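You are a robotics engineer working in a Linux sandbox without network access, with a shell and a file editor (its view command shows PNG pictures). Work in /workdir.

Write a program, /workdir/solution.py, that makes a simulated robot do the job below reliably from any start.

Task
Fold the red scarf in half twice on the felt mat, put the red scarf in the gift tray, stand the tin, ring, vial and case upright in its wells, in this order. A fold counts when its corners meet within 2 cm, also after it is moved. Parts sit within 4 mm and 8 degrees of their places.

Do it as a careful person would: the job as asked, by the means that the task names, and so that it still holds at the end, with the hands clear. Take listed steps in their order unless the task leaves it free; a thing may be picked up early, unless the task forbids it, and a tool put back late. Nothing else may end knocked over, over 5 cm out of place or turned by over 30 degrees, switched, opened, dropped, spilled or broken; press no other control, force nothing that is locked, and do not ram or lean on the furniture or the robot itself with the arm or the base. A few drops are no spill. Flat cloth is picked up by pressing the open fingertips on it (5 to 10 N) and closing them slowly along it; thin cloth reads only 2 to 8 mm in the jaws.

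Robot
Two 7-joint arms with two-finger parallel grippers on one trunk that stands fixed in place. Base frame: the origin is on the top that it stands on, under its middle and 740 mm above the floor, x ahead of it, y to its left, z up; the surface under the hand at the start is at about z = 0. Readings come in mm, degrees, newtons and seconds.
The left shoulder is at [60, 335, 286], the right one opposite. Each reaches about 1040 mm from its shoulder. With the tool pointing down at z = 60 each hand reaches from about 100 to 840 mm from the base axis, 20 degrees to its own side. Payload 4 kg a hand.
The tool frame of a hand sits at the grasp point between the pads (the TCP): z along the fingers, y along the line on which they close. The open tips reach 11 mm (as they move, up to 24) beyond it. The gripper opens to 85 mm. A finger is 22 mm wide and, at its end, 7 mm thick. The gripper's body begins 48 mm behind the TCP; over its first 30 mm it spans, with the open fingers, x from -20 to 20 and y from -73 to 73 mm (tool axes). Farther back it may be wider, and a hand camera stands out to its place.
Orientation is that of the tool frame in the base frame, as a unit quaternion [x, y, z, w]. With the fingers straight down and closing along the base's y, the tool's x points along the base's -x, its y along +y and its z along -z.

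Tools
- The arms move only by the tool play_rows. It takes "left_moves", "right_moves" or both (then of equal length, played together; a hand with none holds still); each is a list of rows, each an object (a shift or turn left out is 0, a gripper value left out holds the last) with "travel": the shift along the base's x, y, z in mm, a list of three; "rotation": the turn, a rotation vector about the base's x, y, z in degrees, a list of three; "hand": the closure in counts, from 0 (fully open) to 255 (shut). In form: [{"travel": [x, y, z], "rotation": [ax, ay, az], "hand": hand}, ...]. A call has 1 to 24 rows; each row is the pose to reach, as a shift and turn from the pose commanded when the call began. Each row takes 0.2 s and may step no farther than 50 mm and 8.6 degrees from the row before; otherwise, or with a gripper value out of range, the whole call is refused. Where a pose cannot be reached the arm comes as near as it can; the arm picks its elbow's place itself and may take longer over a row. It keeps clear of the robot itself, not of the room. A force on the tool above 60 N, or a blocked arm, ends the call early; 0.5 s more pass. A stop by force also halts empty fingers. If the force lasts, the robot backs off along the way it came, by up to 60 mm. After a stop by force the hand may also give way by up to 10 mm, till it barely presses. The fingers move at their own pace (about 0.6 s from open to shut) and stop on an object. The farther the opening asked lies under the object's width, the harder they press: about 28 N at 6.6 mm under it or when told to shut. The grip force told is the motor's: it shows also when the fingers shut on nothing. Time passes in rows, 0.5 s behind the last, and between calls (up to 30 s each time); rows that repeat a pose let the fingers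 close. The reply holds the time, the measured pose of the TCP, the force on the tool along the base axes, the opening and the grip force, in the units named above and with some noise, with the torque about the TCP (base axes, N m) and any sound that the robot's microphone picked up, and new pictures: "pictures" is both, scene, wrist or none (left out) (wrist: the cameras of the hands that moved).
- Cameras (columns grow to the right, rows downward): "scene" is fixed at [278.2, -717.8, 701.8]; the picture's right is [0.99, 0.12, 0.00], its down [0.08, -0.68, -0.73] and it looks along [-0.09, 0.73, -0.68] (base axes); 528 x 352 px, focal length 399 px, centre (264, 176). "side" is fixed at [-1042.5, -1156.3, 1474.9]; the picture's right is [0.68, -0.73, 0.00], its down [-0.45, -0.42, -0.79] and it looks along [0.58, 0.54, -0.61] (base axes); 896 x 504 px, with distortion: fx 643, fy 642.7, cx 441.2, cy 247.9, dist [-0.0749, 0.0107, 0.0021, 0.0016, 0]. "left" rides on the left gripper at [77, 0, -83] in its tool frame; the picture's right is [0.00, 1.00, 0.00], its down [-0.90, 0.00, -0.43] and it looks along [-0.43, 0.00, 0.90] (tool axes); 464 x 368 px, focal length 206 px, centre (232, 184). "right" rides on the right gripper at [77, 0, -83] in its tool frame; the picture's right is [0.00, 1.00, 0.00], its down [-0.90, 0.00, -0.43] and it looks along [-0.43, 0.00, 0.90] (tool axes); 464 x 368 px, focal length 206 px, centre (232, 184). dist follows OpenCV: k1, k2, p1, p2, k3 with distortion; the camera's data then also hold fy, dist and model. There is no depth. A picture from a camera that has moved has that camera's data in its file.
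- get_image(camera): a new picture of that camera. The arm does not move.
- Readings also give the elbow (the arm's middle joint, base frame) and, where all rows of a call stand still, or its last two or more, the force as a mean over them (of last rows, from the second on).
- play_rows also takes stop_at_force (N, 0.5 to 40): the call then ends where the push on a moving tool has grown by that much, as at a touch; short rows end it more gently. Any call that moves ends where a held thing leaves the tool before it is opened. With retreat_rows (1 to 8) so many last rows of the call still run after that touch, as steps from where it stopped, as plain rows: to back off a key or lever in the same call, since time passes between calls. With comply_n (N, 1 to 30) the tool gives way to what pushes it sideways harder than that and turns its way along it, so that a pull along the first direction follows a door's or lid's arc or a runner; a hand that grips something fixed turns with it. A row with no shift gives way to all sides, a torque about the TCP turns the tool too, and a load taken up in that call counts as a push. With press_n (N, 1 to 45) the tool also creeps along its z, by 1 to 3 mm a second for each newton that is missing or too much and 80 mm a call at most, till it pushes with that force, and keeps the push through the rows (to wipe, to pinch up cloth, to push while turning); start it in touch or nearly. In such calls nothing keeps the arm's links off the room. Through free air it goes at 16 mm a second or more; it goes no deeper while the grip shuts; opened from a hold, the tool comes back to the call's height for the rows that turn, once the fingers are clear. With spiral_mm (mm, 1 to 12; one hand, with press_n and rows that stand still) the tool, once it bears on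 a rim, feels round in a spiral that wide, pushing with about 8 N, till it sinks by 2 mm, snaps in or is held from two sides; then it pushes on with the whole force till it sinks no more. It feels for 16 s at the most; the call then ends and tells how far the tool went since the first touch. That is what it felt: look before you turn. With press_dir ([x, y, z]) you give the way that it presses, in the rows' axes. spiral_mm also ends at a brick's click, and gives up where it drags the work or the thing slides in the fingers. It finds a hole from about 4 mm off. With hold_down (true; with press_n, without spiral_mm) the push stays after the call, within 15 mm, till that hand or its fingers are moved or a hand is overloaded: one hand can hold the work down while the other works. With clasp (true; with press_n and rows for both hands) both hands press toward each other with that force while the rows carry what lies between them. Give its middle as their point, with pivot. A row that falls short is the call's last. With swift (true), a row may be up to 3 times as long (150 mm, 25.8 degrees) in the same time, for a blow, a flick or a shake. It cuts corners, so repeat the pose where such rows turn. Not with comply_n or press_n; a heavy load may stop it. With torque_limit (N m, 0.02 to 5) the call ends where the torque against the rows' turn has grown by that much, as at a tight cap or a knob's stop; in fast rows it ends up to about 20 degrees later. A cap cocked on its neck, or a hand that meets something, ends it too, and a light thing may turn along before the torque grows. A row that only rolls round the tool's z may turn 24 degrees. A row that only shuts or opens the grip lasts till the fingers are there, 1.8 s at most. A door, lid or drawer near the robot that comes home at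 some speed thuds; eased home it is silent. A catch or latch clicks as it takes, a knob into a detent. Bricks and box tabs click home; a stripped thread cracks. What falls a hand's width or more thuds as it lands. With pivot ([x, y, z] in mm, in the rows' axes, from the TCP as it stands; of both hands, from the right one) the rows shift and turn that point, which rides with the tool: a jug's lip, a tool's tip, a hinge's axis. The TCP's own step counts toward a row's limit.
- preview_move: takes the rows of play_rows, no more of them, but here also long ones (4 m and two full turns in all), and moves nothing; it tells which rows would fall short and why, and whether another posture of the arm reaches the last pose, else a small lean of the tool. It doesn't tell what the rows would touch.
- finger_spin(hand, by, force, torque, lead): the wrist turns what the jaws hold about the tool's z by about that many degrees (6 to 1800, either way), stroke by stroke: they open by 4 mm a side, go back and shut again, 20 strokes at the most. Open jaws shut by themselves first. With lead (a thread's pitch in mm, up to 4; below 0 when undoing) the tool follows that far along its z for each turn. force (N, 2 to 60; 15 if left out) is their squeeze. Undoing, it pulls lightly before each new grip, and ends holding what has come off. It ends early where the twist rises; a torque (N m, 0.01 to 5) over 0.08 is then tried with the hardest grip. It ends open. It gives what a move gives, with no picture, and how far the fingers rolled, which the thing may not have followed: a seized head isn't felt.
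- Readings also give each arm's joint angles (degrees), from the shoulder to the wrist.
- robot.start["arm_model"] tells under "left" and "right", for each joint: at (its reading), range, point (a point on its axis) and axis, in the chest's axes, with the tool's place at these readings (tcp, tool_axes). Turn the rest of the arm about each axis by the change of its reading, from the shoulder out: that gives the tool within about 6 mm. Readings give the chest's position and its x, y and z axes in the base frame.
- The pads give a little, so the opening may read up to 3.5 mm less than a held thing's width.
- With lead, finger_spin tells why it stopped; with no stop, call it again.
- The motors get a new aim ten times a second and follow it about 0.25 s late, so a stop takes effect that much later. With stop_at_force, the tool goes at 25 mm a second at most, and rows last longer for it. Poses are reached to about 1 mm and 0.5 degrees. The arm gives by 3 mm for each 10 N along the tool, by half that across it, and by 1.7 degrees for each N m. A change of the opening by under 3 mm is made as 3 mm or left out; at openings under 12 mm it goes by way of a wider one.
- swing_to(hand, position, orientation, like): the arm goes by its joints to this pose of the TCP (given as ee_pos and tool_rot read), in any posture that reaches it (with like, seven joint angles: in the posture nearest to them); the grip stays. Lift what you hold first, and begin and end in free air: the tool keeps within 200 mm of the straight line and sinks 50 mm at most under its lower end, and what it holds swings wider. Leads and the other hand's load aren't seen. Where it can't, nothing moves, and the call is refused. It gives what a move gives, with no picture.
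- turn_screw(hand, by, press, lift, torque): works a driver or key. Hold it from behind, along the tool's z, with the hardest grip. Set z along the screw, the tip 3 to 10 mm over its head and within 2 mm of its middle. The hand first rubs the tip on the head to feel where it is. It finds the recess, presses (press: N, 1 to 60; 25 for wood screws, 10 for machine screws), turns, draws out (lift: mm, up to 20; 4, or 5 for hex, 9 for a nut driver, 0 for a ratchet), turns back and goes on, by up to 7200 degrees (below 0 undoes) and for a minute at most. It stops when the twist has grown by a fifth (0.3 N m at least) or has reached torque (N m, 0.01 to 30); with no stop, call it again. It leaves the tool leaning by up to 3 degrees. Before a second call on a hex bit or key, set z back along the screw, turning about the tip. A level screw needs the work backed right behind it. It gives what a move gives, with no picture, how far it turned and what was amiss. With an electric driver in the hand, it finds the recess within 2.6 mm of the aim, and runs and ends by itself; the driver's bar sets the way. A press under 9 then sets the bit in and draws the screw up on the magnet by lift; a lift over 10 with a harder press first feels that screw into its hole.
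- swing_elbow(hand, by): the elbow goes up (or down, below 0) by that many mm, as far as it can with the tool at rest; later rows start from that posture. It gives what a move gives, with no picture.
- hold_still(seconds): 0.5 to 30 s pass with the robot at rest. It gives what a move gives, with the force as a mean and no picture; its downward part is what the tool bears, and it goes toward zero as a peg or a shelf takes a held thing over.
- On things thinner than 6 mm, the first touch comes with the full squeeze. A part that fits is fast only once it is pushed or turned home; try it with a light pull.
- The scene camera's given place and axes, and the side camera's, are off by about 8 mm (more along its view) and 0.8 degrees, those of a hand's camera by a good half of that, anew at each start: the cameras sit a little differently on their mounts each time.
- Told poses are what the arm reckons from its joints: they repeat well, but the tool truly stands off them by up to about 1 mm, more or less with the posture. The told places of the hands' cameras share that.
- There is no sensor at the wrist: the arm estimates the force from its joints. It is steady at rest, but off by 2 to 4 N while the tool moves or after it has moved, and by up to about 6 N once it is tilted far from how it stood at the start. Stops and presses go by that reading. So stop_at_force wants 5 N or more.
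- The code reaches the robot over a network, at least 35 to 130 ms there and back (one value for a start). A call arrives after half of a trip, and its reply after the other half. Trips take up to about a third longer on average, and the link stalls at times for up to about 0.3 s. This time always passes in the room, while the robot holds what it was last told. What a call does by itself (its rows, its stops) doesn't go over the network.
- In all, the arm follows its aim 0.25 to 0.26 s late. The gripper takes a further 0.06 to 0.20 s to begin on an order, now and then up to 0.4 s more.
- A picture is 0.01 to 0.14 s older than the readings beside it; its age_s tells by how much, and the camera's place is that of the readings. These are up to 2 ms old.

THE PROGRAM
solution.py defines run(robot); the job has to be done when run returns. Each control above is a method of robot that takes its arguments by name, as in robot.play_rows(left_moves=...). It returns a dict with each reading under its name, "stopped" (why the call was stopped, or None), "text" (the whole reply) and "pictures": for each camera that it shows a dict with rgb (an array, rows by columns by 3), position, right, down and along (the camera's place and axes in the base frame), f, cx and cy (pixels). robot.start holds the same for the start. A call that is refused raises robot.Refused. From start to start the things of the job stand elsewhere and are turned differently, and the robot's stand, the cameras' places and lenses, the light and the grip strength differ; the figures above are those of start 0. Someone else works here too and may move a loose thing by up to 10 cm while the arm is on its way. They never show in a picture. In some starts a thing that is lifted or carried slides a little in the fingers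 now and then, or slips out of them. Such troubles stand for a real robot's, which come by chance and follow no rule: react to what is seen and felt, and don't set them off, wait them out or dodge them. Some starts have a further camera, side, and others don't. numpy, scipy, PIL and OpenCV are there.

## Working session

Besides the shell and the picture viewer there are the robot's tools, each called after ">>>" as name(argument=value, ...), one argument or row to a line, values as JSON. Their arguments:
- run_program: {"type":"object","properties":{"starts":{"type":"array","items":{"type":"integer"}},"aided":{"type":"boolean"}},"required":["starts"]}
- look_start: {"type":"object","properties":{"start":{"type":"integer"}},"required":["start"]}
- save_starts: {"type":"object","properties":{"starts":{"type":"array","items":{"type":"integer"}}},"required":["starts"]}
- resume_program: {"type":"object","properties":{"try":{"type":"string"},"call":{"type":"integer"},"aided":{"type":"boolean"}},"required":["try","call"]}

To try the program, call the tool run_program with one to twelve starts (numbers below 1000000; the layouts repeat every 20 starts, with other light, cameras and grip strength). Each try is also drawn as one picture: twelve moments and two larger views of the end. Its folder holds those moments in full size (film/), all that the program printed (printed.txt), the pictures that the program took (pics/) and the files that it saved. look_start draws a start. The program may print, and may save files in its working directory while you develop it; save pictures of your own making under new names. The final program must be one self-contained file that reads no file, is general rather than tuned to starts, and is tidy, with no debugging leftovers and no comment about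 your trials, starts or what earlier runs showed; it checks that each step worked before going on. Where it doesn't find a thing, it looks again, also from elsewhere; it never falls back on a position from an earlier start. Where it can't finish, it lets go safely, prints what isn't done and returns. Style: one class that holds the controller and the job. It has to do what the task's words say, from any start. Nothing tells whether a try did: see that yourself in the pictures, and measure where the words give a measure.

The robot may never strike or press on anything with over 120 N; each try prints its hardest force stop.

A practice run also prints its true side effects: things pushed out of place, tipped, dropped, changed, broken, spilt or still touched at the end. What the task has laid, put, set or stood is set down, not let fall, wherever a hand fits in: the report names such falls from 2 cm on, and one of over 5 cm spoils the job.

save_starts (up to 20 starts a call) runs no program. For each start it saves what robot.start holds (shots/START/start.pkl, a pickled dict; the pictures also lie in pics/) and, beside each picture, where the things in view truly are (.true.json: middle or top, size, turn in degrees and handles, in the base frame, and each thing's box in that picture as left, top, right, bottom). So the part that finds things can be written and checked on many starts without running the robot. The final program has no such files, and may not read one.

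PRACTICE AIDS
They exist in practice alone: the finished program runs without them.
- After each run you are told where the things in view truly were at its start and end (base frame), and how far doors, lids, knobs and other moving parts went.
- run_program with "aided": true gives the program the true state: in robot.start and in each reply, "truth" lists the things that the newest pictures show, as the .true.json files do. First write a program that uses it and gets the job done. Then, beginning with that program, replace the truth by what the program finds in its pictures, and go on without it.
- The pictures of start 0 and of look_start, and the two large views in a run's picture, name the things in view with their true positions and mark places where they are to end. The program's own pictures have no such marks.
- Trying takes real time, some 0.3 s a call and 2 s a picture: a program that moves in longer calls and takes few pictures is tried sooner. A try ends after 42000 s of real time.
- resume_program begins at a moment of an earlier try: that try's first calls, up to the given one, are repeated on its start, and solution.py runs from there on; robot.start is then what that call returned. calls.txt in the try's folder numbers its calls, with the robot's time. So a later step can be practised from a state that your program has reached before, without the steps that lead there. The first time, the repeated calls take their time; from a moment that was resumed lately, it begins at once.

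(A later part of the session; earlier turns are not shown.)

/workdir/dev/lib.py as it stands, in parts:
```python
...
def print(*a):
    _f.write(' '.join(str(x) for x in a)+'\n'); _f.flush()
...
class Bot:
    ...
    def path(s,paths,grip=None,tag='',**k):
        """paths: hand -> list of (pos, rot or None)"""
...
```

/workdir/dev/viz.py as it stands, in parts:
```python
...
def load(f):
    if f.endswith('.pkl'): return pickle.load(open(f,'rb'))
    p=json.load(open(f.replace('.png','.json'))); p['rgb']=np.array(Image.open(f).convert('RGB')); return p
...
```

```bash
mkdir -p /workdir/dev; cd /workdir; cat > dev/base.py <<'E'
"""Motion layer (dev copy)."""
import numpy as np
from scipy.spatial.transform import Rotation as Rot

SIDES = ("left", "right")
DOWN = Rot.from_quat([0, 1, 0, 0])
UP = np.array([0.0, 0.0, 1.0])


class Base:
    def __init__(self, robot):
        self.robot = robot
        self.now = robot.start
        self.model = {s: {k: np.array(v, float) for k, v in robot.start["arm_model"][s].items()} for s in SIDES}
        self.chest = np.array(robot.start["chest position"], float)
        self.chest_axes = np.array(robot.start["chest axes"], float).T

    def call(self, name, **args):
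        reply = getattr(self.robot, name)(**args)
        if "left_ee_pos" in reply:
            self.now = reply
        return reply

    def pos(self, side):
        return np.array(self.now[side + "_ee_pos"], float)

    def ori(self, side):
        return Rot.from_quat(self.now[side + "_tool_rot"])

    def joints(self, side):
        return np.array(self.now[side + "_joint angles"], float)

    def width(self, side):
        return float(self.now[side + "_width"])

    @staticmethod
    def tool(yaw, tilt=0.0, roll=0.0):
        return (Rot.from_euler("z", yaw, degrees=True) * DOWN * Rot.from_euler("y", -tilt, degrees=True)
                * Rot.from_euler("x", roll, degrees=True))

    @staticmethod
    def counts(width):
        return int(round(np.clip(255 * (1 - width / 85.0), 0, 255)))

    @staticmethod
    def tip(width):
        return 24.0 - 13.0 * (width / 85.0) ** 2

    def chain(self, side, q):
        m = self.model[side]
        turn, shift = self.chest_axes, self.chest
        points, axes = np.empty((7, 3)), np.empty((7, 3))
        steps = Rot.from_rotvec(m["axis"] * np.radians(q - m["at"])[:, None]).as_matrix()
        for i in range(7):
            points[i] = turn @ m["point"][i] + shift
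            axes[i] = turn @ m["axis"][i]
            turn = turn @ steps[i]
            shift = points[i] - turn @ m["point"][i]
        return turn @ m["tcp"] + shift, turn @ m["tool_axes"].T, points, axes

    def solve(self, side, pos, rot, seed, margin=4.0):
        lo, hi = self.model[side]["range"].T + np.array([[margin], [-margin]])
        q, goal = np.clip(seed, lo, hi), rot.as_matrix()
        for step in range(60):
            tcp, axes_now, points, axes = self.chain(side, q)
            err = np.r_[(pos - tcp) / 300.0, Rot.from_matrix(goal @ axes_now.T).as_rotvec()]
            if np.abs(err).max() < 2e-3 and step > 5:
                return q
            jac = np.vstack([np.cross(axes, tcp - points).T / 300.0, axes.T])
            inv = jac.T @ np.linalg.inv(jac @ jac.T + 2e-3 * np.eye(6))
            wish = np.zeros(7)
            wish[2] = -0.3 * np.radians(q[2]) * (step < 25)
            dq = inv @ err + wish - inv @ (jac @ wish)
            q = np.clip(q + np.degrees(dq * min(1.0, 0.4 / max(np.abs(dq).max(), 1e-9))), lo, hi)
        return None

    def posture(self, side, pos, rot):
        """Elbow-up joint angles for a tool pose, or None."""
        m = self.model[side]
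        wrist = pos - 309.0 * rot.apply(UP)
        reach = wrist - (self.chest + m["point"][1])
        q = np.array([np.degrees(np.arctan2(reach[1], reach[0])) * np.sign(m["axis"][0][2]), 25, 0, 100, 0, 55, 0.0])
        _, now, _, axes = self.chain(side, q)
        twist = Rot.from_matrix(rot.as_matrix() @ now.T).as_quat()
        q[6] = (np.degrees(2 * np.arctan2(twist[:3] @ axes[6], twist[3])) + 180) % 360 - 180
        return self.solve(side, pos, rot, q)

    def swing(self, side, pos, rot):
        pos = np.array(pos, float)
        like = self.posture(side, pos, rot)
        extra = {} if like is None else {"like": like.tolist()}
        return self.call("swing_to", hand=side, position=pos.tolist(), orientation=rot.as_quat().tolist(), **extra)

    def move(self, goals, grip=None, step=45.0, turn=8.0, pictures="none", **options):
        """goals: side -> pose or list of poses; a pose is a position or (position, rotation)."""
        paths = {s: [g if isinstance(g, tuple) else (g, None) for g in (v if isinstance(v, list) else [v])]
                 for s, v in goals.items()}
        last = {s: (self.pos(s), self.ori(s)) for s in paths}
        rows = []
        for k in range(len(next(iter(paths.values())))):
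            legs = {s: (np.array(p[k][0], float), last[s][1] if p[k][1] is None else p[k][1]) for s, p in paths.items()}
            spin = {s: (legs[s][1] * last[s][1].inv()).as_rotvec() for s in paths}
            n = max(1, *(int(np.ceil(max(np.linalg.norm(legs[s][0] - last[s][0]) / step,
                                         np.degrees(np.linalg.norm(spin[s])) / turn))) for s in paths))
            for f in np.arange(1, n + 1) / n:
                rows.append({s: (last[s][0] + f * (legs[s][0] - last[s][0]), Rot.from_rotvec(f * spin[s]) * last[s][1])
                             for s in paths})
            last = legs
        for first in range(0, len(rows), 24):
            args = {}
            for s in paths:
                here, facing = self.pos(s), self.ori(s)
                args[s + "_moves"] = [{"travel": (r[s][0] - here).tolist(),
                                       "rotation": np.degrees((r[s][1] * facing.inv()).as_rotvec()).tolist()}
                                      for r in rows[first:first + 24]]
                if grip is not None:
                    for row in args[s + "_moves"]:
                        row["hand"] = self.counts(grip)
            reply = self.call("play_rows", pictures=pictures if first + 24 >= len(rows) else "none", **args, **options)
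            if reply["stopped"] or "out of reach" in reply["text"]:
                return False
        return True

    def rows(self, rows, **options):
        return self.call("play_rows", **{s + "_moves": r for s, r in rows.items()}, **options)
E
cat > dev/dbg.py <<'E'
import os,time,pickle,numpy as np
from PIL import Image
_f=open('log.txt','w')
def log(*a):
    _f.write(' '.join(str(x) for x in a)+'\n'); _f.flush()
START=int(os.getcwd().split('start')[-1].split('_')[0])
def ri(v): return str(np.round(np.array(v,float)).astype(int).tolist()).replace(' ','')
class Dbg:
    n=0; tag=''; truth=None
    def note(s,o):
        if s.truth is None: s.truth={}
        for x in o.get('truth',[]) or []:
            s.truth[x['name']+('_top' if 'top' in x else '')]=x
    def call(s,name,**k):
        t=time.time(); s.n+=1
        try: o=super().call(name,**k)
        except s.robot.Refused as e:
            log(f'[{s.n} {s.tag} {name}] REFUSED',e); raise
        line=f"[{s.n} {s.tag} {name.replace('play_rows','')}] r{time.time()-t:.0f} t={o.get('clock')}"
        if 'left_ee_pos' in o:
            for h in ('left','right'):
                if h+'_moves' in k or k.get('hand')==h: line+=f" {h[0]}{ri(o[h+'_ee_pos'])} F{ri(o[h+'_contact_force'])} w{o[h+'_width']} g{o[h+'_grip_force']:.0f} q{ri(o[h+'_joint angles'])}"
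        s.note(o)
        for x in o.get('truth',[]) or []:
            if x['name']=='red scarf': line+=f" S{ri(x['own_corners'])} top{x['top_z']:.0f} op{x['lies_open']}"
        extra=[l for l in o['text'].split('\n') if not l.startswith(('clock','left_','right_','chest','left joints allow','right joints allow','left mean','right mean'))]
        log(line,*extra)
        return o
    def save(s,name,cams=None):
        for cam,p in s.now['pictures'].items():
            if cams and cam not in cams: continue
            Image.fromarray(np.asarray(p['rgb'],np.uint8)).save(f'{name}_{cam}.png')
            pickle.dump({**p,'ee':s.now.get(cam+'_ee_pos'),'rot':s.now.get(cam+'_tool_rot'),'truth':s.truth},open(f'{name}_{cam}.pkl','wb'))
E
python3 - <<'E'
import sys,pickle,types,time; sys.path.insert(0,'/workdir/dev')
from base import *
s=pickle.load(open('/workdir/shots/0/start.pkl','rb')); b=Base(types.SimpleNamespace(start=s))
for i in (1,9,11):
    t=pickle.load(open(f'/workdir/shots/{i}/start.pkl','rb'))
    for h in SIDES:
        p,r,_,_=b.chain(h,np.array(t[h+'_joint angles'])); print(np.round(p-t[h+'_ee_pos'],1),np.round(np.degrees((Rot.from_matrix(r)*Rot.from_quat(t[h+'_tool_rot']).inv()).as_rotvec()),2))
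t=time.time()
for h,p,y in [('left',(400,521,30),90),('right',(400,185,30),270),('right',(272,290,30),180),('left',(608,290,30),0),('right',(440,122,215),90),('left',(332,-409,35),90),('right',(100,-143,30),0)]:
    print(h,p,y,b.posture(h,np.array(p,float),b.tool(y)))
print(time.time()-t)
E
```

```text
[-0.   0.2  0.4] [0.12 0.02 0.02]
[ 0.3 -0.9 -0.1] [-0.09 -0.06 -0.02]
[-0.3 -0.5 -0.3] [ 0.03  0.04 -0.02]
[ 0.8 -0.3  0.2] [-0.04 -0.08  0.05]
[-0.5 -0.6  0.4] [-0.04 -0.04 -0.09]
[ 0.  -0.1  0.3] [-0.05  0.07  0.08]
left (400, 521, 30) 90 [-2.95080314e+01  3.69233466e+01 -8.30434939e-03  1.17176332e+02
  1.95357306e-02  2.59042438e+01  1.19512074e+02]
right (400, 185, 30) 270 [56.61584836 57.40765344  0.42575463 65.95535196 -0.43892539 56.64517038
 33.82676723]
right (272, 290, 30) 180 [ 71.18731945  62.60841827   0.53680203  53.79590035  -0.54078015
  63.60487969 -70.72817825]
left (608, 290, 30) 0 [  0.61893398  50.285505    -6.05706014  83.53651126   6.43029442
  46.52265718 171.        ]
right (440, 122, 215) 90 [  49.97417758   42.49530436    0.38542304   60.65165994   -0.27574894
   76.86061521 -139.65425545]
left (332, -409, 35) 90 None
right (100, -143, 30) 0 None
0.0344696044921875
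```

```bash
cd /workdir
cat > solution.py <<'E'
import sys; sys.path.insert(0,'/workdir/dev')
from base import *
from dbg import *
S=[4,11,13,14,24,31,33,34,0,1,9,12]
PAR=[(45,12,7,60),(60,12,7,60),(75,12,7,80),(45,30,7,80),(60,30,7,80),(75,30,7,60),(60,12,12,80),(60,20,4,70),(60,20,7,70),(60,20,7,70),(60,20,7,70),(60,20,7,70)]
class X(Dbg,Base):
    def pinch(s,at,w,force):
        s.tag='over'; s.move({h:(np.r_[p[:2],60],r) for h,(p,r) in at.items()},grip=w)
        s.tag='down'; s.move({h:(np.r_[p[:2],s.tip(w)+10],r) for h,(p,r) in at.items()})
        s.tag='press'; s.rows({h:[{}]*3 for h in at},press_n=force)
        n=int((w-8)/4.5)
        s.tag='close'; s.rows({h:[{'hand':s.counts(w+(8-w)*(i+1)/n)} for i in range(n)] for h in at},press_n=force)
        s.tag='shut'; s.rows({h:[{'hand':255}] for h in at},pictures='wrist')
    def pair(s,c,z,ang,half,yaw):
        d=np.array([np.cos(np.radians(ang)),np.sin(np.radians(ang))])*half
        return {'left':(np.r_[c+d,z],s.tool(yaw)),'right':(np.r_[c-d,z],s.tool(yaw))}
    def seq(s,L,**k): return s.move({h:[p[h] for p in L] for h in SIDES},**k)
def run(robot):
    b=X(robot); b.note(robot.start); w,ins,F,w2=PAR[S.index(START)]; log('PAR',w,ins,F,w2)
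    c=np.array(b.truth['red scarf']['centre'][:2]); half=180-ins
    b.tag='swing'
    for h,(p,r) in b.pair(c,220,90,half,270).items(): b.swing(h,p,r)
    b.pinch(b.pair(c,0,90,half,270),w,F); b.save('a')
    yo=max(c[1]-270+30,-90); end=np.array([440,yo+180]); half-=4
    b.tag='lift'; b.seq([b.pair(c,100,90,half,270)],step=25,pictures='scene'); b.save('b')
    b.seq([b.pair(c,225,90,half,270)],step=25,pictures='scene'); b.save('c')
    st=end-[0,230]
    b.tag='turn'; b.seq([b.pair(c+(st-c)*f,225,90-90*f,half,270-90*f) for f in np.arange(1,7)/6],step=30,turn=5,pictures='scene'); b.save('d')
    b.tag='lay'; b.seq([b.pair(end-[0,40],45,0,half,180),b.pair(end,34,0,half,180)],step=20,pictures='both'); b.save('e')
    b.tag='open'; b.rows({h:[{'hand':b.counts(20)}] for h in SIDES})
    b.tag='sweep'; b.seq([b.pair(end+[0,30],36,0,half,180),b.pair(end+[0,30],200,0,half,180)],step=25,pictures='both'); b.save('f')
    C=np.array(b.truth['red scarf']['own_corners'])[:,:2]; xm=C[:,0].mean(); yo=C[:,1].mean()
    ym=(yo+end[1])/2; c=np.array([xm,ym]); half=78
    b.tag='swing2'; b.seq([b.pair(c+(np.array([xm,end[1]])-c)*(1-f),200,90*f,170-50*f,180-90*f) for f in (.33,.66,1)],pictures='both'); b.save('g')
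    b.pinch(b.pair(c,0,90,half,90),w2,F); b.save('h')
    b.tag='lift2'; b.seq([b.pair(c,100,90,half,90)],step=25,pictures='both'); b.save('i')
    end=np.array([520,ym])
    b.seq([b.pair(c,225,90,half,90),b.pair(end-[230,0],225,90,half,90)],step=25,pictures='scene'); b.save('j')
    b.tag='lay2'; b.seq([b.pair(end-[40,0],48,90,half,90),b.pair(end,38,90,half,90)],step=20,pictures='both'); b.save('k')
    b.tag='open'; b.rows({h:[{'hand':b.counts(25)}] for h in SIDES})
    b.tag='sweep'; b.seq([b.pair(end+[30,0],42,90,half,90),b.pair(end+[0,0],200,90,half,90),b.pair(end-[90,0],200,90,half+20,90)],step=25,pictures='both'); b.save('l')
E
```

```text
(no output)
```

>>> run_program(
  starts=[4,11,13,14,24,31,33,34,0,1,9,12],
  aided=true,
)

```text
start 4: the program ran to its end; ended at 82 s after 24 calls; force stops 0; side effects: none; picture: runs/007_start4/film.png
truly, at the start (base frame, mm): red scarf middle [400.0, 53.0, 3.0], its own corners [[220.0, 233.0, 3.0], [220.0, -127.0, 3.0], [580.0, -127.0, 3.0], [580.0, 233.0, 3.0]], 100% lying open; felt mat top [460.0, 73.0, 3.0], turned 90.0 degrees; gift tray top [292.0, -337.0, 4.0], turned 90.0 degrees; hair pin tin middle [566.0, -609.0, 13.0], turned 148.0 degrees; wooden scarf ring middle [144.0, -638.0, 13.0], turned 179.0 degrees; glitter vial middle [202.0, -559.0, 21.0], turned -104.0 degrees; brooch case middle [487.0, -625.0, 15.0], turned 161.0 degrees; bare hair stick middle [232.0, -784.0, 22.0], turned -90.0 degrees; bare hair stick middle [232.0, -746.0, 22.0], turned -90.0 degrees; bare hair stick middle [232.0, -822.0, 22.0], turned -90.0 degrees; stick rest middle [210.0, -785.0, 11.0], turned -90.0 degrees; pearl bead middle [210.0, -930.0, 11.0], turned -90.0 degrees; pearl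 bead middle [260.0, -930.0, 11.0], turned -90.0 degrees; spacer bead middle [160.0, -930.0, 8.0], turned -90.0 degrees; bead tray middle [210.0, -1030.0, 5.0], turned -90.0 degrees; small wicker basket middle [498.0, -390.0, 20.0], turned -91.0 degrees
truly, at the end (base frame, mm): red scarf middle [398.0, 55.0, 3.0], its own corners [[276.0, 235.0, 3.0], [258.0, -107.0, 3.0], [524.0, -126.0, 3.0], [524.0, 233.0, 3.0]], 71% lying open; felt mat top [460.0, 73.0, 3.0], turned 90.0 degrees; gift tray top [292.0, -337.0, 4.0], turned 90.0 degrees; hair pin tin middle [566.0, -609.0, 13.0], turned 148.0 degrees; wooden scarf ring middle [144.0, -638.0, 13.0], turned 179.0 degrees; glitter vial middle [202.0, -559.0, 21.0], turned -104.0 degrees; brooch case middle [487.0, -625.0, 15.0], turned 161.0 degrees; folded teal t-shirt middle [345.0, 468.0, 31.0], turned -89.0 degrees; folded teal t-shirt middle [355.0, 472.0, 10.0], turned -91.0 degrees; small wicker basket middle [498.0, -390.0, 20.0], turned -91.0 degrees

start 11: the program ran to its end; ended at 81 s after 24 calls; force stops 0; side effects: none; picture: runs/007_start11/film.png
truly, at the start (base frame, mm): red scarf middle [400.0, 53.0, 3.0], its own corners [[220.0, 233.0, 3.0], [220.0, -127.0, 3.0], [580.0, -127.0, 3.0], [580.0, 233.0, 3.0]], 100% lying open; felt mat top [460.0, 73.0, 3.0], turned 90.0 degrees; gift tray top [292.0, -337.0, 4.0], turned 90.0 degrees; hair pin tin middle [389.0, -616.0, 13.0], turned -72.0 degrees; wooden scarf ring middle [167.0, -580.0, 13.0], turned 93.0 degrees; glitter vial middle [100.0, -637.0, 21.0], turned 35.0 degrees; brooch case middle [513.0, -626.0, 15.0], turned 39.0 degrees; bare hair stick middle [232.0, -822.0, 22.0], turned -90.0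 degrees; bare hair stick middle [232.0, -784.0, 22.0], turned -90.0 degrees; bare hair stick middle [232.0, -746.0, 22.0], turned -90.0 degrees; stick rest middle [210.0, -785.0, 11.0], turned -90.0 degrees; spacer bead middle [160.0, -930.0, 8.0], turned -90.0 degrees; pearl bead middle [210.0, -930.0, 11.0], turned -90.0 degrees; pearl bead middle [260.0, -930.0, 11.0], turned -90.0 degrees; bead tray middle [210.0, -1030.0, 5.0], turned -90.0 degrees; small wicker basket middle [522.0, -391.0, 20.0], turned -99.0 degrees
truly, at the end (base frame, mm): red scarf middle [400.0, 54.0, 3.0], its own corners [[278.0, 232.0, 3.0], [268.0, -116.0, 3.0], [528.0, -123.0, 3.0], [523.0, 233.0, 3.0]], 71% lying open; felt mat top [460.0, 73.0, 3.0], turned 90.0 degrees; gift tray top [292.0, -337.0, 4.0], turned 90.0 degrees; hair pin tin middle [389.0, -616.0, 13.0], turned -72.0 degrees; wooden scarf ring middle [167.0, -580.0, 13.0], turned 93.0 degrees; glitter vial middle [100.0, -637.0, 21.0], turned 35.0 degrees; brooch case middle [513.0, -626.0, 15.0], turned 39.0 degrees; folded teal t-shirt middle [345.0, 468.0, 31.0], turned -89.0 degrees; folded teal t-shirt middle [355.0, 472.0, 10.0], turned -91.0 degrees; small wicker basket middle [522.0, -391.0, 20.0], turned -99.0 degrees

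start 13: the program ran to its end; ended at 82 s after 24 calls; force stops 0; side effects: none; picture: runs/007_start13/film.png
truly, at the start (base frame, mm): red scarf middle [400.0, 53.0, 3.0], its own corners [[220.0, 233.0, 3.0], [220.0, -127.0, 3.0], [580.0, -127.0, 3.0], [580.0, 233.0, 3.0]], 100% lying open; felt mat top [460.0, 73.0, 3.0], turned 90.0 degrees; gift tray top [292.0, -337.0, 4.0], turned 90.0 degrees; hair pin tin middle [490.0, -626.0, 13.0], turned -103.0 degrees; wooden scarf ring middle [248.0, -629.0, 13.0], turned 62.0 degrees; glitter vial middle [131.0, -597.0, 21.0], turned -55.0 degrees; brooch case middle [358.0, -616.0, 15.0], turned -176.0 degrees; bare hair stick middle [232.0, -784.0, 22.0], turned -90.0 degrees; bare hair stick middle [232.0, -746.0, 22.0], turned -90.0 degrees; bare hair stick middle [232.0, -822.0, 22.0], turned -90.0 degrees; stick rest middle [210.0, -785.0, 11.0], turned -90.0 degrees; pearl bead middle [210.0, -930.0, 11.0], turned -90.0 degrees; pearl bead middle [260.0, -930.0, 11.0], turned -90.0 degrees; spacer bead middle [160.0, -930.0, 8.0], turned -90.0 degrees; bead tray middle [210.0, -1030.0, 5.0], turned -90.0 degrees
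truly, at the end (base frame, mm): red scarf middle [474.0, -40.0, 18.0], its own corners [[342.0, -37.0, 23.0], [540.0, -42.0, 31.0], [448.0, -43.0, 40.0], [411.0, -86.0, 6.0]], 19% lying open; felt mat top [460.0, 73.0, 3.0], turned 90.0 degrees; gift tray top [292.0, -337.0, 4.0], turned 90.0 degrees; hair pin tin middle [490.0, -626.0, 13.0], turned -103.0 degrees; wooden scarf ring middle [248.0, -629.0, 13.0], turned 62.0 degrees; glitter vial middle [131.0, -597.0, 21.0], turned -55.0 degrees; brooch case middle [358.0, -616.0, 15.0], turned -176.0 degrees; folded teal t-shirt middle [345.0, 468.0, 31.0], turned -89.0 degrees; folded teal t-shirt middle [355.0, 472.0, 10.0], turned -91.0 degrees; small wicker basket middle [560.0, -394.0, 20.0], turned -97.0 degrees; gift tray middle [292.0, -377.0, 15.0], turned -90.0 degrees

start 14: the program ran to its end; ended at 83 s after 24 calls; force stops 0; side effects: none; picture: runs/007_start14/film.png
truly, at the start (base frame, mm): red scarf middle [400.0, 53.0, 3.0], its own corners [[220.0, 233.0, 3.0], [220.0, -127.0, 3.0], [580.0, -127.0, 3.0], [580.0, 233.0, 3.0]], 100% lying open; felt mat top [460.0, 73.0, 3.0], turned 90.0 degrees; gift tray top [292.0, -337.0, 4.0], turned 90.0 degrees; hair pin tin middle [150.0, -597.0, 13.0], turned -50.0 degrees; wooden scarf ring middle [526.0, -609.0, 13.0], turned 136.0 degrees; glitter vial middle [460.0, -618.0, 21.0], turned 139.0 degrees; brooch case middle [389.0, -598.0, 15.0], turned -114.0 degrees; gift tray middle [292.0, -377.0, 15.0], turned -90.0 degrees; small wicker basket middle [496.0, -387.0, 20.0], turned -90.0 degrees; bare hair stick middle [232.0, -746.0, 22.0], turned -90.0 degrees; bare hair stick middle [232.0, -784.0, 22.0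], turned -90.0 degrees; stick rest middle [210.0, -785.0, 11.0], turned -90.0 degrees; bare hair stick middle [232.0, -822.0, 22.0], turned -90.0 degrees
truly, at the end (base frame, mm): red scarf middle [400.0, 55.0, 4.0], its own corners [[290.0, 233.0, 3.0], [270.0, -104.0, 3.0], [521.0, -104.0, 3.0], [513.0, 230.0, 3.0]], 63% lying open; felt mat top [460.0, 73.0, 3.0], turned 90.0 degrees; gift tray top [292.0, -337.0, 4.0], turned 90.0 degrees; hair pin tin middle [150.0, -597.0, 13.0], turned -50.0 degrees; wooden scarf ring middle [526.0, -609.0, 13.0], turned 136.0 degrees; glitter vial middle [460.0, -618.0, 21.0], turned 139.0 degrees; brooch case middle [389.0, -598.0, 15.0], turned -114.0 degrees; folded teal t-shirt middle [345.0, 468.0, 31.0], turned -89.0 degrees; folded teal t-shirt middle [355.0, 472.0, 10.0], turned -91.0 degrees; small wicker basket middle [496.0, -387.0, 20.0], turned -90.0 degrees

start 24: the program ran to its end; ended at 80 s after 24 calls; force stops 0; side effects: none; picture: runs/007_start24/film.png
truly, at the start (base frame, mm): red scarf middle [400.0, 53.0, 3.0], its own corners [[220.0, 233.0, 3.0], [220.0, -127.0, 3.0], [580.0, -127.0, 3.0], [580.0, 233.0, 3.0]], 100% lying open; felt mat top [460.0, 73.0, 3.0], turned 90.0 degrees; gift tray top [292.0, -337.0, 4.0], turned 90.0 degrees; hair pin tin middle [566.0, -609.0, 13.0], turned 148.0 degrees; wooden scarf ring middle [144.0, -638.0, 13.0], turned 179.0 degrees; glitter vial middle [202.0, -559.0, 21.0], turned -104.0 degrees; brooch case middle [487.0, -625.0, 15.0], turned 161.0 degrees; bare hair stick middle [232.0, -784.0, 22.0], turned -90.0 degrees; bare hair stick middle [232.0, -746.0, 22.0], turned -90.0 degrees; bare hair stick middle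 [232.0, -822.0, 22.0], turned -90.0 degrees; stick rest middle [210.0, -785.0, 11.0], turned -90.0 degrees; pearl bead middle [210.0, -930.0, 11.0], turned -90.0 degrees; pearl bead middle [260.0, -930.0, 11.0], turned -90.0 degrees; spacer bead middle [160.0, -930.0, 8.0], turned -90.0 degrees; bead tray middle [210.0, -1030.0, 5.0], turned -90.0 degrees
truly, at the end (base frame, mm): red scarf middle [401.0, 54.0, 3.0], its own corners [[289.0, 231.0, 3.0], [283.0, -117.0, 3.0], [524.0, -108.0, 3.0], [508.0, 234.0, 3.0]], 63% lying open; felt mat top [460.0, 73.0, 3.0], turned 90.0 degrees; gift tray top [292.0, -337.0, 4.0], turned 90.0 degrees; hair pin tin middle [566.0, -609.0, 13.0], turned 148.0 degrees; wooden scarf ring middle [144.0, -638.0, 13.0], turned 179.0 degrees; glitter vial middle [202.0, -559.0, 21.0], turned -104.0 degrees; brooch case middle [487.0, -625.0, 15.0], turned 161.0 degrees; folded teal t-shirt middle [345.0, 468.0, 31.0], turned -89.0 degrees; folded teal t-shirt middle [355.0, 472.0, 10.0], turned -91.0 degrees; small wicker basket middle [498.0, -390.0, 20.0], turned -91.0 degrees

start 31: the program ran to its end; ended at 79 s after 24 calls; force stops 0; side effects: none; picture: runs/007_start31/film.png
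truly, at the start (base frame, mm): red scarf middle [400.0, 53.0, 3.0], its own corners [[220.0, 233.0, 3.0], [220.0, -127.0, 3.0], [580.0, -127.0, 3.0], [580.0, 233.0, 3.0]], 100% lying open; felt mat top [460.0, 73.0, 3.0], turned 90.0 degrees; gift tray top [292.0, -337.0, 4.0], turned 90.0 degrees; hair pin tin middle [389.0, -616.0, 13.0], turned -72.0 degrees; wooden scarf ring middle [167.0, -580.0, 13.0], turned 93.0 degrees; glitter vial middle [100.0, -637.0, 21.0], turned 35.0 degrees; brooch case middle [513.0, -626.0, 15.0], turned 39.0 degrees; bare hair stick middle [232.0, -746.0, 22.0], turned -90.0 degrees; bare hair stick middle [232.0, -784.0, 22.0], turned -90.0 degrees; stick rest middle [210.0, -785.0, 11.0], turned -90.0 degrees; bare hair stick middle [232.0, -822.0, 22.0], turned -90.0 degrees; spacer bead middle [160.0, -930.0, 8.0], turned -90.0 degrees; pearl bead middle [210.0, -930.0, 11.0], turned -90.0 degrees; pearl bead middle [260.0, -930.0, 11.0], turned -90.0 degrees
truly, at the end (base frame, mm): red scarf middle [400.0, 55.0, 3.0], its own corners [[291.0, 234.0, 3.0], [265.0, -97.0, 3.0], [521.0, -116.0, 3.0], [517.0, 225.0, 3.0]], 64% lying open; felt mat top [460.0, 73.0, 3.0], turned 90.0 degrees; gift tray top [292.0, -337.0, 4.0], turned 90.0 degrees; hair pin tin middle [389.0, -616.0, 13.0], turned -72.0 degrees; wooden scarf ring middle [167.0, -580.0, 13.0], turned 93.0 degrees; glitter vial middle [100.0, -637.0, 21.0], turned 35.0 degrees; brooch case middle [513.0, -626.0, 15.0], turned 39.0 degrees; folded teal t-shirt middle [345.0, 468.0, 31.0], turned -89.0 degrees; folded teal t-shirt middle [355.0, 472.0, 10.0], turned -91.0 degrees; small wicker basket middle [522.0, -391.0, 20.0], turned -99.0 degrees

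start 33: the program ran to its end; ended at 78 s after 24 calls; force stops 0; side effects: none; picture: runs/007_start33/film.png
truly, at the start (base frame, mm): red scarf middle [400.0, 53.0, 3.0], its own corners [[220.0, 233.0, 3.0], [220.0, -127.0, 3.0], [580.0, -127.0, 3.0], [580.0, 233.0, 3.0]], 100% lying open; felt mat top [460.0, 73.0, 3.0], turned 90.0 degrees; gift tray top [292.0, -338.0, 4.0], turned 90.0 degrees; hair pin tin middle [490.0, -626.0, 13.0], turned -103.0 degrees; wooden scarf ring middle [248.0, -629.0, 13.0], turned 62.0 degrees; glitter vial middle [131.0, -597.0, 21.0], turned -55.0 degrees; brooch case middle [358.0, -616.0, 15.0], turned -176.0 degrees; bare hair stick middle [232.0, -747.0, 22.0], turned -90.0 degrees; bare hair stick middle [232.0, -785.0, 22.0], turned -90.0 degrees; stick rest middle [210.0, -785.0, 11.0], turned -90.0 degrees; bare hair stick middle [232.0, -823.0, 22.0], turned -90.0 degrees; pearl bead middle [210.0, -930.0, 11.0], turned -90.0 degrees; spacer bead middle [160.0, -930.0, 8.0], turned -90.0 degrees; pearl bead middle [260.0, -930.0, 11.0], turned -90.0 degrees; gift tray middle [292.0, -378.0, 15.0], turned -90.0 degrees; small wicker basket middle [560.0, -394.0, 20.0], turned -97.0 degrees
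truly, at the end (base frame, mm): red scarf middle [489.0, 58.0, 11.0], its own corners [[409.0, 228.0, 5.0], [401.0, -99.0, 7.0], [391.0, -76.0, 3.0], [407.0, 211.0, 5.0]], 37% lying open; felt mat top [460.0, 73.0, 3.0], turned 90.0 degrees; gift tray top [292.0, -338.0, 4.0], turned 90.0 degrees; hair pin tin middle [490.0, -626.0, 13.0], turned -103.0 degrees; wooden scarf ring middle [248.0, -629.0, 13.0], turned 62.0 degrees; glitter vial middle [131.0, -597.0, 21.0], turned -55.0 degrees; brooch case middle [358.0, -616.0, 15.0], turned -176.0 degrees; folded teal t-shirt middle [345.0, 468.0, 31.0], turned -89.0 degrees; folded teal t-shirt middle [355.0, 472.0, 10.0], turned -91.0 degrees; small wicker basket middle [560.0, -394.0, 20.0], turned -97.0 degrees

start 34: the program ran to its end; ended at 85 s after 24 calls; force stops 0; side effects: none; picture: runs/007_start34/film.png
truly, at the start (base frame, mm): red scarf middle [400.0, 53.0, 3.0], its own corners [[220.0, 233.0, 3.0], [220.0, -127.0, 3.0], [580.0, -127.0, 3.0], [580.0, 233.0, 3.0]], 100% lying open; felt mat top [460.0, 73.0, 3.0], turned 90.0 degrees; gift tray top [292.0, -338.0, 4.0], turned 90.0 degrees; hair pin tin middle [150.0, -597.0, 13.0], turned -50.0 degrees; wooden scarf ring middle [526.0, -609.0, 13.0], turned 136.0 degrees; glitter vial middle [460.0, -618.0, 21.0], turned 139.0 degrees; brooch case middle [388.0, -598.0, 15.0], turned -114.0 degrees; gift tray middle [292.0, -378.0, 15.0], turned -90.0 degrees; small wicker basket middle [496.0, -387.0, 20.0], turned -90.0 degrees; bare hair stick middle [232.0, -747.0, 22.0], turned -90.0 degrees; bare hair stick middle [232.0, -785.0, 22.0], turned -90.0 degrees; stick rest middle [210.0, -785.0, 11.0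], turned -90.0 degrees; bare hair stick middle [232.0, -823.0, 22.0], turned -90.0 degrees
truly, at the end (base frame, mm): red scarf middle [438.0, -22.0, 17.0], its own corners [[253.0, -16.0, 3.0], [396.0, 29.0, 5.0], [453.0, 21.0, 41.0], [387.0, -29.0, 19.0]], 23% lying open; felt mat top [460.0, 73.0, 3.0], turned 90.0 degrees; gift tray top [292.0, -338.0, 4.0], turned 90.0 degrees; hair pin tin middle [150.0, -597.0, 13.0], turned -50.0 degrees; wooden scarf ring middle [526.0, -609.0, 13.0], turned 136.0 degrees; glitter vial middle [460.0, -618.0, 21.0], turned 139.0 degrees; brooch case middle [388.0, -598.0, 15.0], turned -114.0 degrees; folded teal t-shirt middle [345.0, 468.0, 31.0], turned -89.0 degrees; folded teal t-shirt middle [355.0, 472.0, 10.0], turned -91.0 degrees; small wicker basket middle [496.0, -387.0, 20.0], turned -90.0 degrees; gift tray middle [292.0, -378.0, 15.0], turned -90.0 degrees

start 0: the program ran to its end; ended at 75 s after 24 calls; force stops 0; side effects: none; picture: runs/007_start0/film.png
truly, at the start (base frame, mm): red scarf middle [400.0, 353.0, 3.0], its own corners [[220.0, 533.0, 3.0], [220.0, 173.0, 3.0], [580.0, 173.0, 3.0], [580.0, 533.0, 3.0]], 100% lying open; felt mat top [460.0, 373.0, 3.0], turned 90.0 degrees; gift tray top [292.0, -37.0, 4.0], turned 90.0 degrees; hair pin tin middle [81.0, -224.0, 13.0], turned -163.0 degrees; wooden scarf ring middle [187.0, -309.0, 13.0], turned 4.0 degrees; glitter vial middle [101.0, -143.0, 21.0], turned -26.0 degrees; brooch case middle [392.0, -306.0, 15.0], turned -133.0 degrees; small wicker basket middle [504.0, -78.0, 20.0], turned -91.0 degrees; gift tray middle [292.0, -77.0, 15.0], turned -90.0 degrees; bare hair stick middle [232.0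, -446.0, 22.0], turned -90.0 degrees
truly, at the end (base frame, mm): red scarf middle [403.0, 347.0, 3.0], its own corners [[261.0, 510.0, 3.0], [296.0, 167.0, 3.0], [506.0, 162.0, 3.0], [545.0, 508.0, 3.0]], 68% lying open; felt mat top [460.0, 373.0, 3.0], turned 90.0 degrees; gift tray top [292.0, -37.0, 4.0], turned 90.0 degrees; hair pin tin middle [81.0, -224.0, 13.0], turned -163.0 degrees; wooden scarf ring middle [187.0, -309.0, 13.0], turned 4.0 degrees; glitter vial middle [101.0, -143.0, 21.0], turned -26.0 degrees; brooch case middle [392.0, -306.0, 15.0], turned -133.0 degrees; small wicker basket middle [504.0, -78.0, 20.0], turned -91.0 degrees; folded teal t-shirt middle [345.0, 768.0, 31.0], turned -89.0 degrees; folded teal t-shirt middle [355.0, 772.0, 10.0], turned -91.0 degrees; gift tray middle [292.0, -77.0, 15.0], turned -90.0 degrees

start 1: the program ran to its end; ended at 76 s after 24 calls; force stops 0; side effects: none; picture: runs/007_start1/film.png
truly, at the start (base frame, mm): red scarf middle [400.0, 353.0, 3.0], its own corners [[220.0, 533.0, 3.0], [220.0, 173.0, 3.0], [580.0, 173.0, 3.0], [580.0, 533.0, 3.0]], 100% lying open; felt mat top [460.0, 373.0, 3.0], turned 90.0 degrees; gift tray top [292.0, -37.0, 4.0], turned 90.0 degrees; hair pin tin middle [217.0, -318.0, 13.0], turned 50.0 degrees; wooden scarf ring middle [302.0, -301.0, 13.0], turned -33.0 degrees; glitter vial middle [503.0, -315.0, 21.0], turned 85.0 degrees; brooch case middle [396.0, -309.0, 15.0], turned -169.0 degrees; small wicker basket middle [566.0, -109.0, 20.0], turned -74.0 degrees; hair stick pattern card middle [619.0, -645.0, 133.0], turned -90.0 degrees; gift tray middle [292.0, -77.0, 15.0], turned -90.0 degrees; bare hair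 stick middle [232.0, -446.0, 22.0], turned -90.0 degrees; bare hair stick middle [232.0, -484.0, 22.0], turned -90.0 degrees; bare hair stick middle [232.0, -522.0, 22.0], turned -90.0 degrees; stick rest middle [210.0, -485.0, 11.0], turned -90.0 degrees
truly, at the end (base frame, mm): red scarf middle [467.0, 226.0, 8.0], its own corners [[382.0, 175.0, 4.0], [373.0, 183.0, 3.0], [376.0, 143.0, 8.0], [394.0, 140.0, 8.0]], 22% lying open; felt mat top [460.0, 373.0, 3.0], turned 90.0 degrees; gift tray top [292.0, -37.0, 4.0], turned 90.0 degrees; hair pin tin middle [217.0, -318.0, 13.0], turned 50.0 degrees; wooden scarf ring middle [302.0, -301.0, 13.0], turned -33.0 degrees; glitter vial middle [503.0, -315.0, 21.0], turned 85.0 degrees; brooch case middle [396.0, -309.0, 15.0], turned -169.0 degrees; small wicker basket middle [566.0, -109.0, 20.0], turned -74.0 degrees; gift tray middle [292.0, -77.0, 15.0], turned -90.0 degrees

start 9: the program ran to its end; ended at 94 s after 24 calls; force stops 0; side effects: none; picture: runs/007_start9/film.png
truly, at the start (base frame, mm): red scarf middle [350.0, -97.0, 3.0], its own corners [[170.0, 83.0, 3.0], [170.0, -277.0, 3.0], [530.0, -277.0, 3.0], [530.0, 83.0, 3.0]], 100% lying open; felt mat top [410.0, -77.0, 3.0], turned 90.0 degrees; gift tray top [242.0, -487.0, 4.0], turned 90.0 degrees; hair pin tin middle [11.0, -748.0, 13.0], turned 102.0 degrees; wooden scarf ring middle [230.0, -786.0, 13.0], turned 177.0 degrees; glitter vial middle [86.0, -677.0, 21.0], turned -39.0 degrees; brooch case middle [464.0, -746.0, 15.0], turned -91.0 degrees; bare hair stick middle [182.0, -896.0, 22.0], turned -90.0 degrees; bare hair stick middle [182.0, -934.0, 22.0], turned -90.0 degrees; stick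 rest middle [160.0, -935.0, 11.0], turned -90.0 degrees; bare hair stick middle [182.0, -972.0, 22.0], turned -90.0 degrees; gift tray middle [242.0, -527.0, 15.0], turned -90.0 degrees; pearl bead middle [210.0, -1080.0, 11.0], turned -90.0 degrees; pearl bead middle [160.0, -1080.0, 11.0], turned -90.0 degrees; spacer bead middle [110.0, -1080.0, 8.0], turned -90.0 degrees
truly, at the end (base frame, mm): red scarf middle [351.0, -89.0, 3.0], its own corners [[242.0, 87.0, 3.0], [196.0, -244.0, 3.0], [506.0, -243.0, 3.0], [463.0, 85.0, 3.0]], 69% lying open; felt mat top [410.0, -77.0, 3.0], turned 90.0 degrees; gift tray top [242.0, -487.0, 4.0], turned 90.0 degrees; hair pin tin middle [11.0, -748.0, 13.0], turned 102.0 degrees; wooden scarf ring middle [230.0, -786.0, 13.0], turned 177.0 degrees; glitter vial middle [86.0, -677.0, 21.0], turned -39.0 degrees; brooch case middle [464.0, -746.0, 15.0], turned -91.0 degrees; folded teal t-shirt middle [295.0, 318.0, 31.0], turned -89.0 degrees; folded teal t-shirt middle [305.0, 322.0, 10.0], turned -91.0 degrees; wicker basket middle [595.0, 393.0, 45.0], turned -90.0 degrees; teal t-shirt middle [598.0, 402.0, 40.0], its own corners (two of the hem, then the upper outer ends) [[519.0, 397.0, 9.0], [591.0, 406.0, 9.0], [647.0, 304.0, 9.0], [543.0, 479.0, 9.0]], the middle of its top edge [682.0, 380.0, 13.0], 20% lying open

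start 12: the program ran to its end; ended at 81 s after 24 calls; force stops 0; side effects: none; picture: runs/007_start12/film.png
truly, at the start (base frame, mm): red scarf middle [350.0, 3.0, 3.0], its own corners [[170.0, 183.0, 3.0], [170.0, -177.0, 3.0], [530.0, -177.0, 3.0], [530.0, 183.0, 3.0]], 100% lying open; felt mat top [410.0, 23.0, 3.0], turned 90.0 degrees; gift tray top [242.0, -387.0, 4.0], turned 90.0 degrees; hair pin tin middle [75.0, -614.0, 13.0], turned 163.0 degrees; wooden scarf ring middle [369.0, -690.0, 13.0], turned 30.0 degrees; glitter vial middle [469.0, -695.0, 21.0], turned -77.0 degrees; brooch case middle [290.0, -664.0, 15.0], turned -11.0 degrees; bare hair stick middle [182.0, -796.0, 22.0], turned -90.0 degrees; bare hair stick middle [182.0, -834.0, 22.0], turned -90.0 degrees; bare hair stick middle [182.0, -872.0, 22.0], turned -90.0 degrees; stick rest middle [160.0, -835.0, 11.0], turned -90.0 degrees; pearl bead middle [210.0, -980.0, 11.0], turned -90.0 degrees; pearl bead middle [160.0, -980.0, 11.0], turned -90.0 degrees; spacer bead middle [110.0, -980.0, 8.0], turned -90.0 degrees; bead tray middle [160.0, -1080.0, 5.0], turned -90.0 degrees; gift tray middle [242.0, -427.0, 15.0], turned -90.0 degrees
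truly, at the end (base frame, mm): red scarf middle [351.0, 7.0, 4.0], its own corners [[239.0, 188.0, 3.0], [207.0, -152.0, 3.0], [495.0, -149.0, 3.0], [465.0, 186.0, 3.0]], 69% lying open; felt mat top [410.0, 23.0, 3.0], turned 90.0 degrees; gift tray top [242.0, -387.0, 4.0], turned 90.0 degrees; hair pin tin middle [75.0, -614.0, 13.0], turned 163.0 degrees; wooden scarf ring middle [369.0, -690.0, 13.0], turned 30.0 degrees; glitter vial middle [469.0, -695.0, 21.0], turned -77.0 degrees; brooch case middle [290.0, -664.0, 15.0], turned -11.0 degrees; folded teal t-shirt middle [295.0, 418.0, 31.0], turned -89.0 degrees; folded teal t-shirt middle [305.0, 422.0, 10.0], turned -91.0 degrees; wicker basket middle [595.0, 493.0, 45.0], turned -90.0 degrees; teal t-shirt middle [598.0, 502.0, 40.0], its own corners (two of the hem, then the upper outer ends) [[519.0, 497.0, 9.0], [591.0, 506.0, 9.0], [647.0, 404.0, 9.0], [543.0, 579.0, 9.0]], the middle of its top edge [682.0, 480.0, 13.0], 20% lying open; small wicker basket middle [457.0, -438.0, 20.0], turned -92.0 degrees
```

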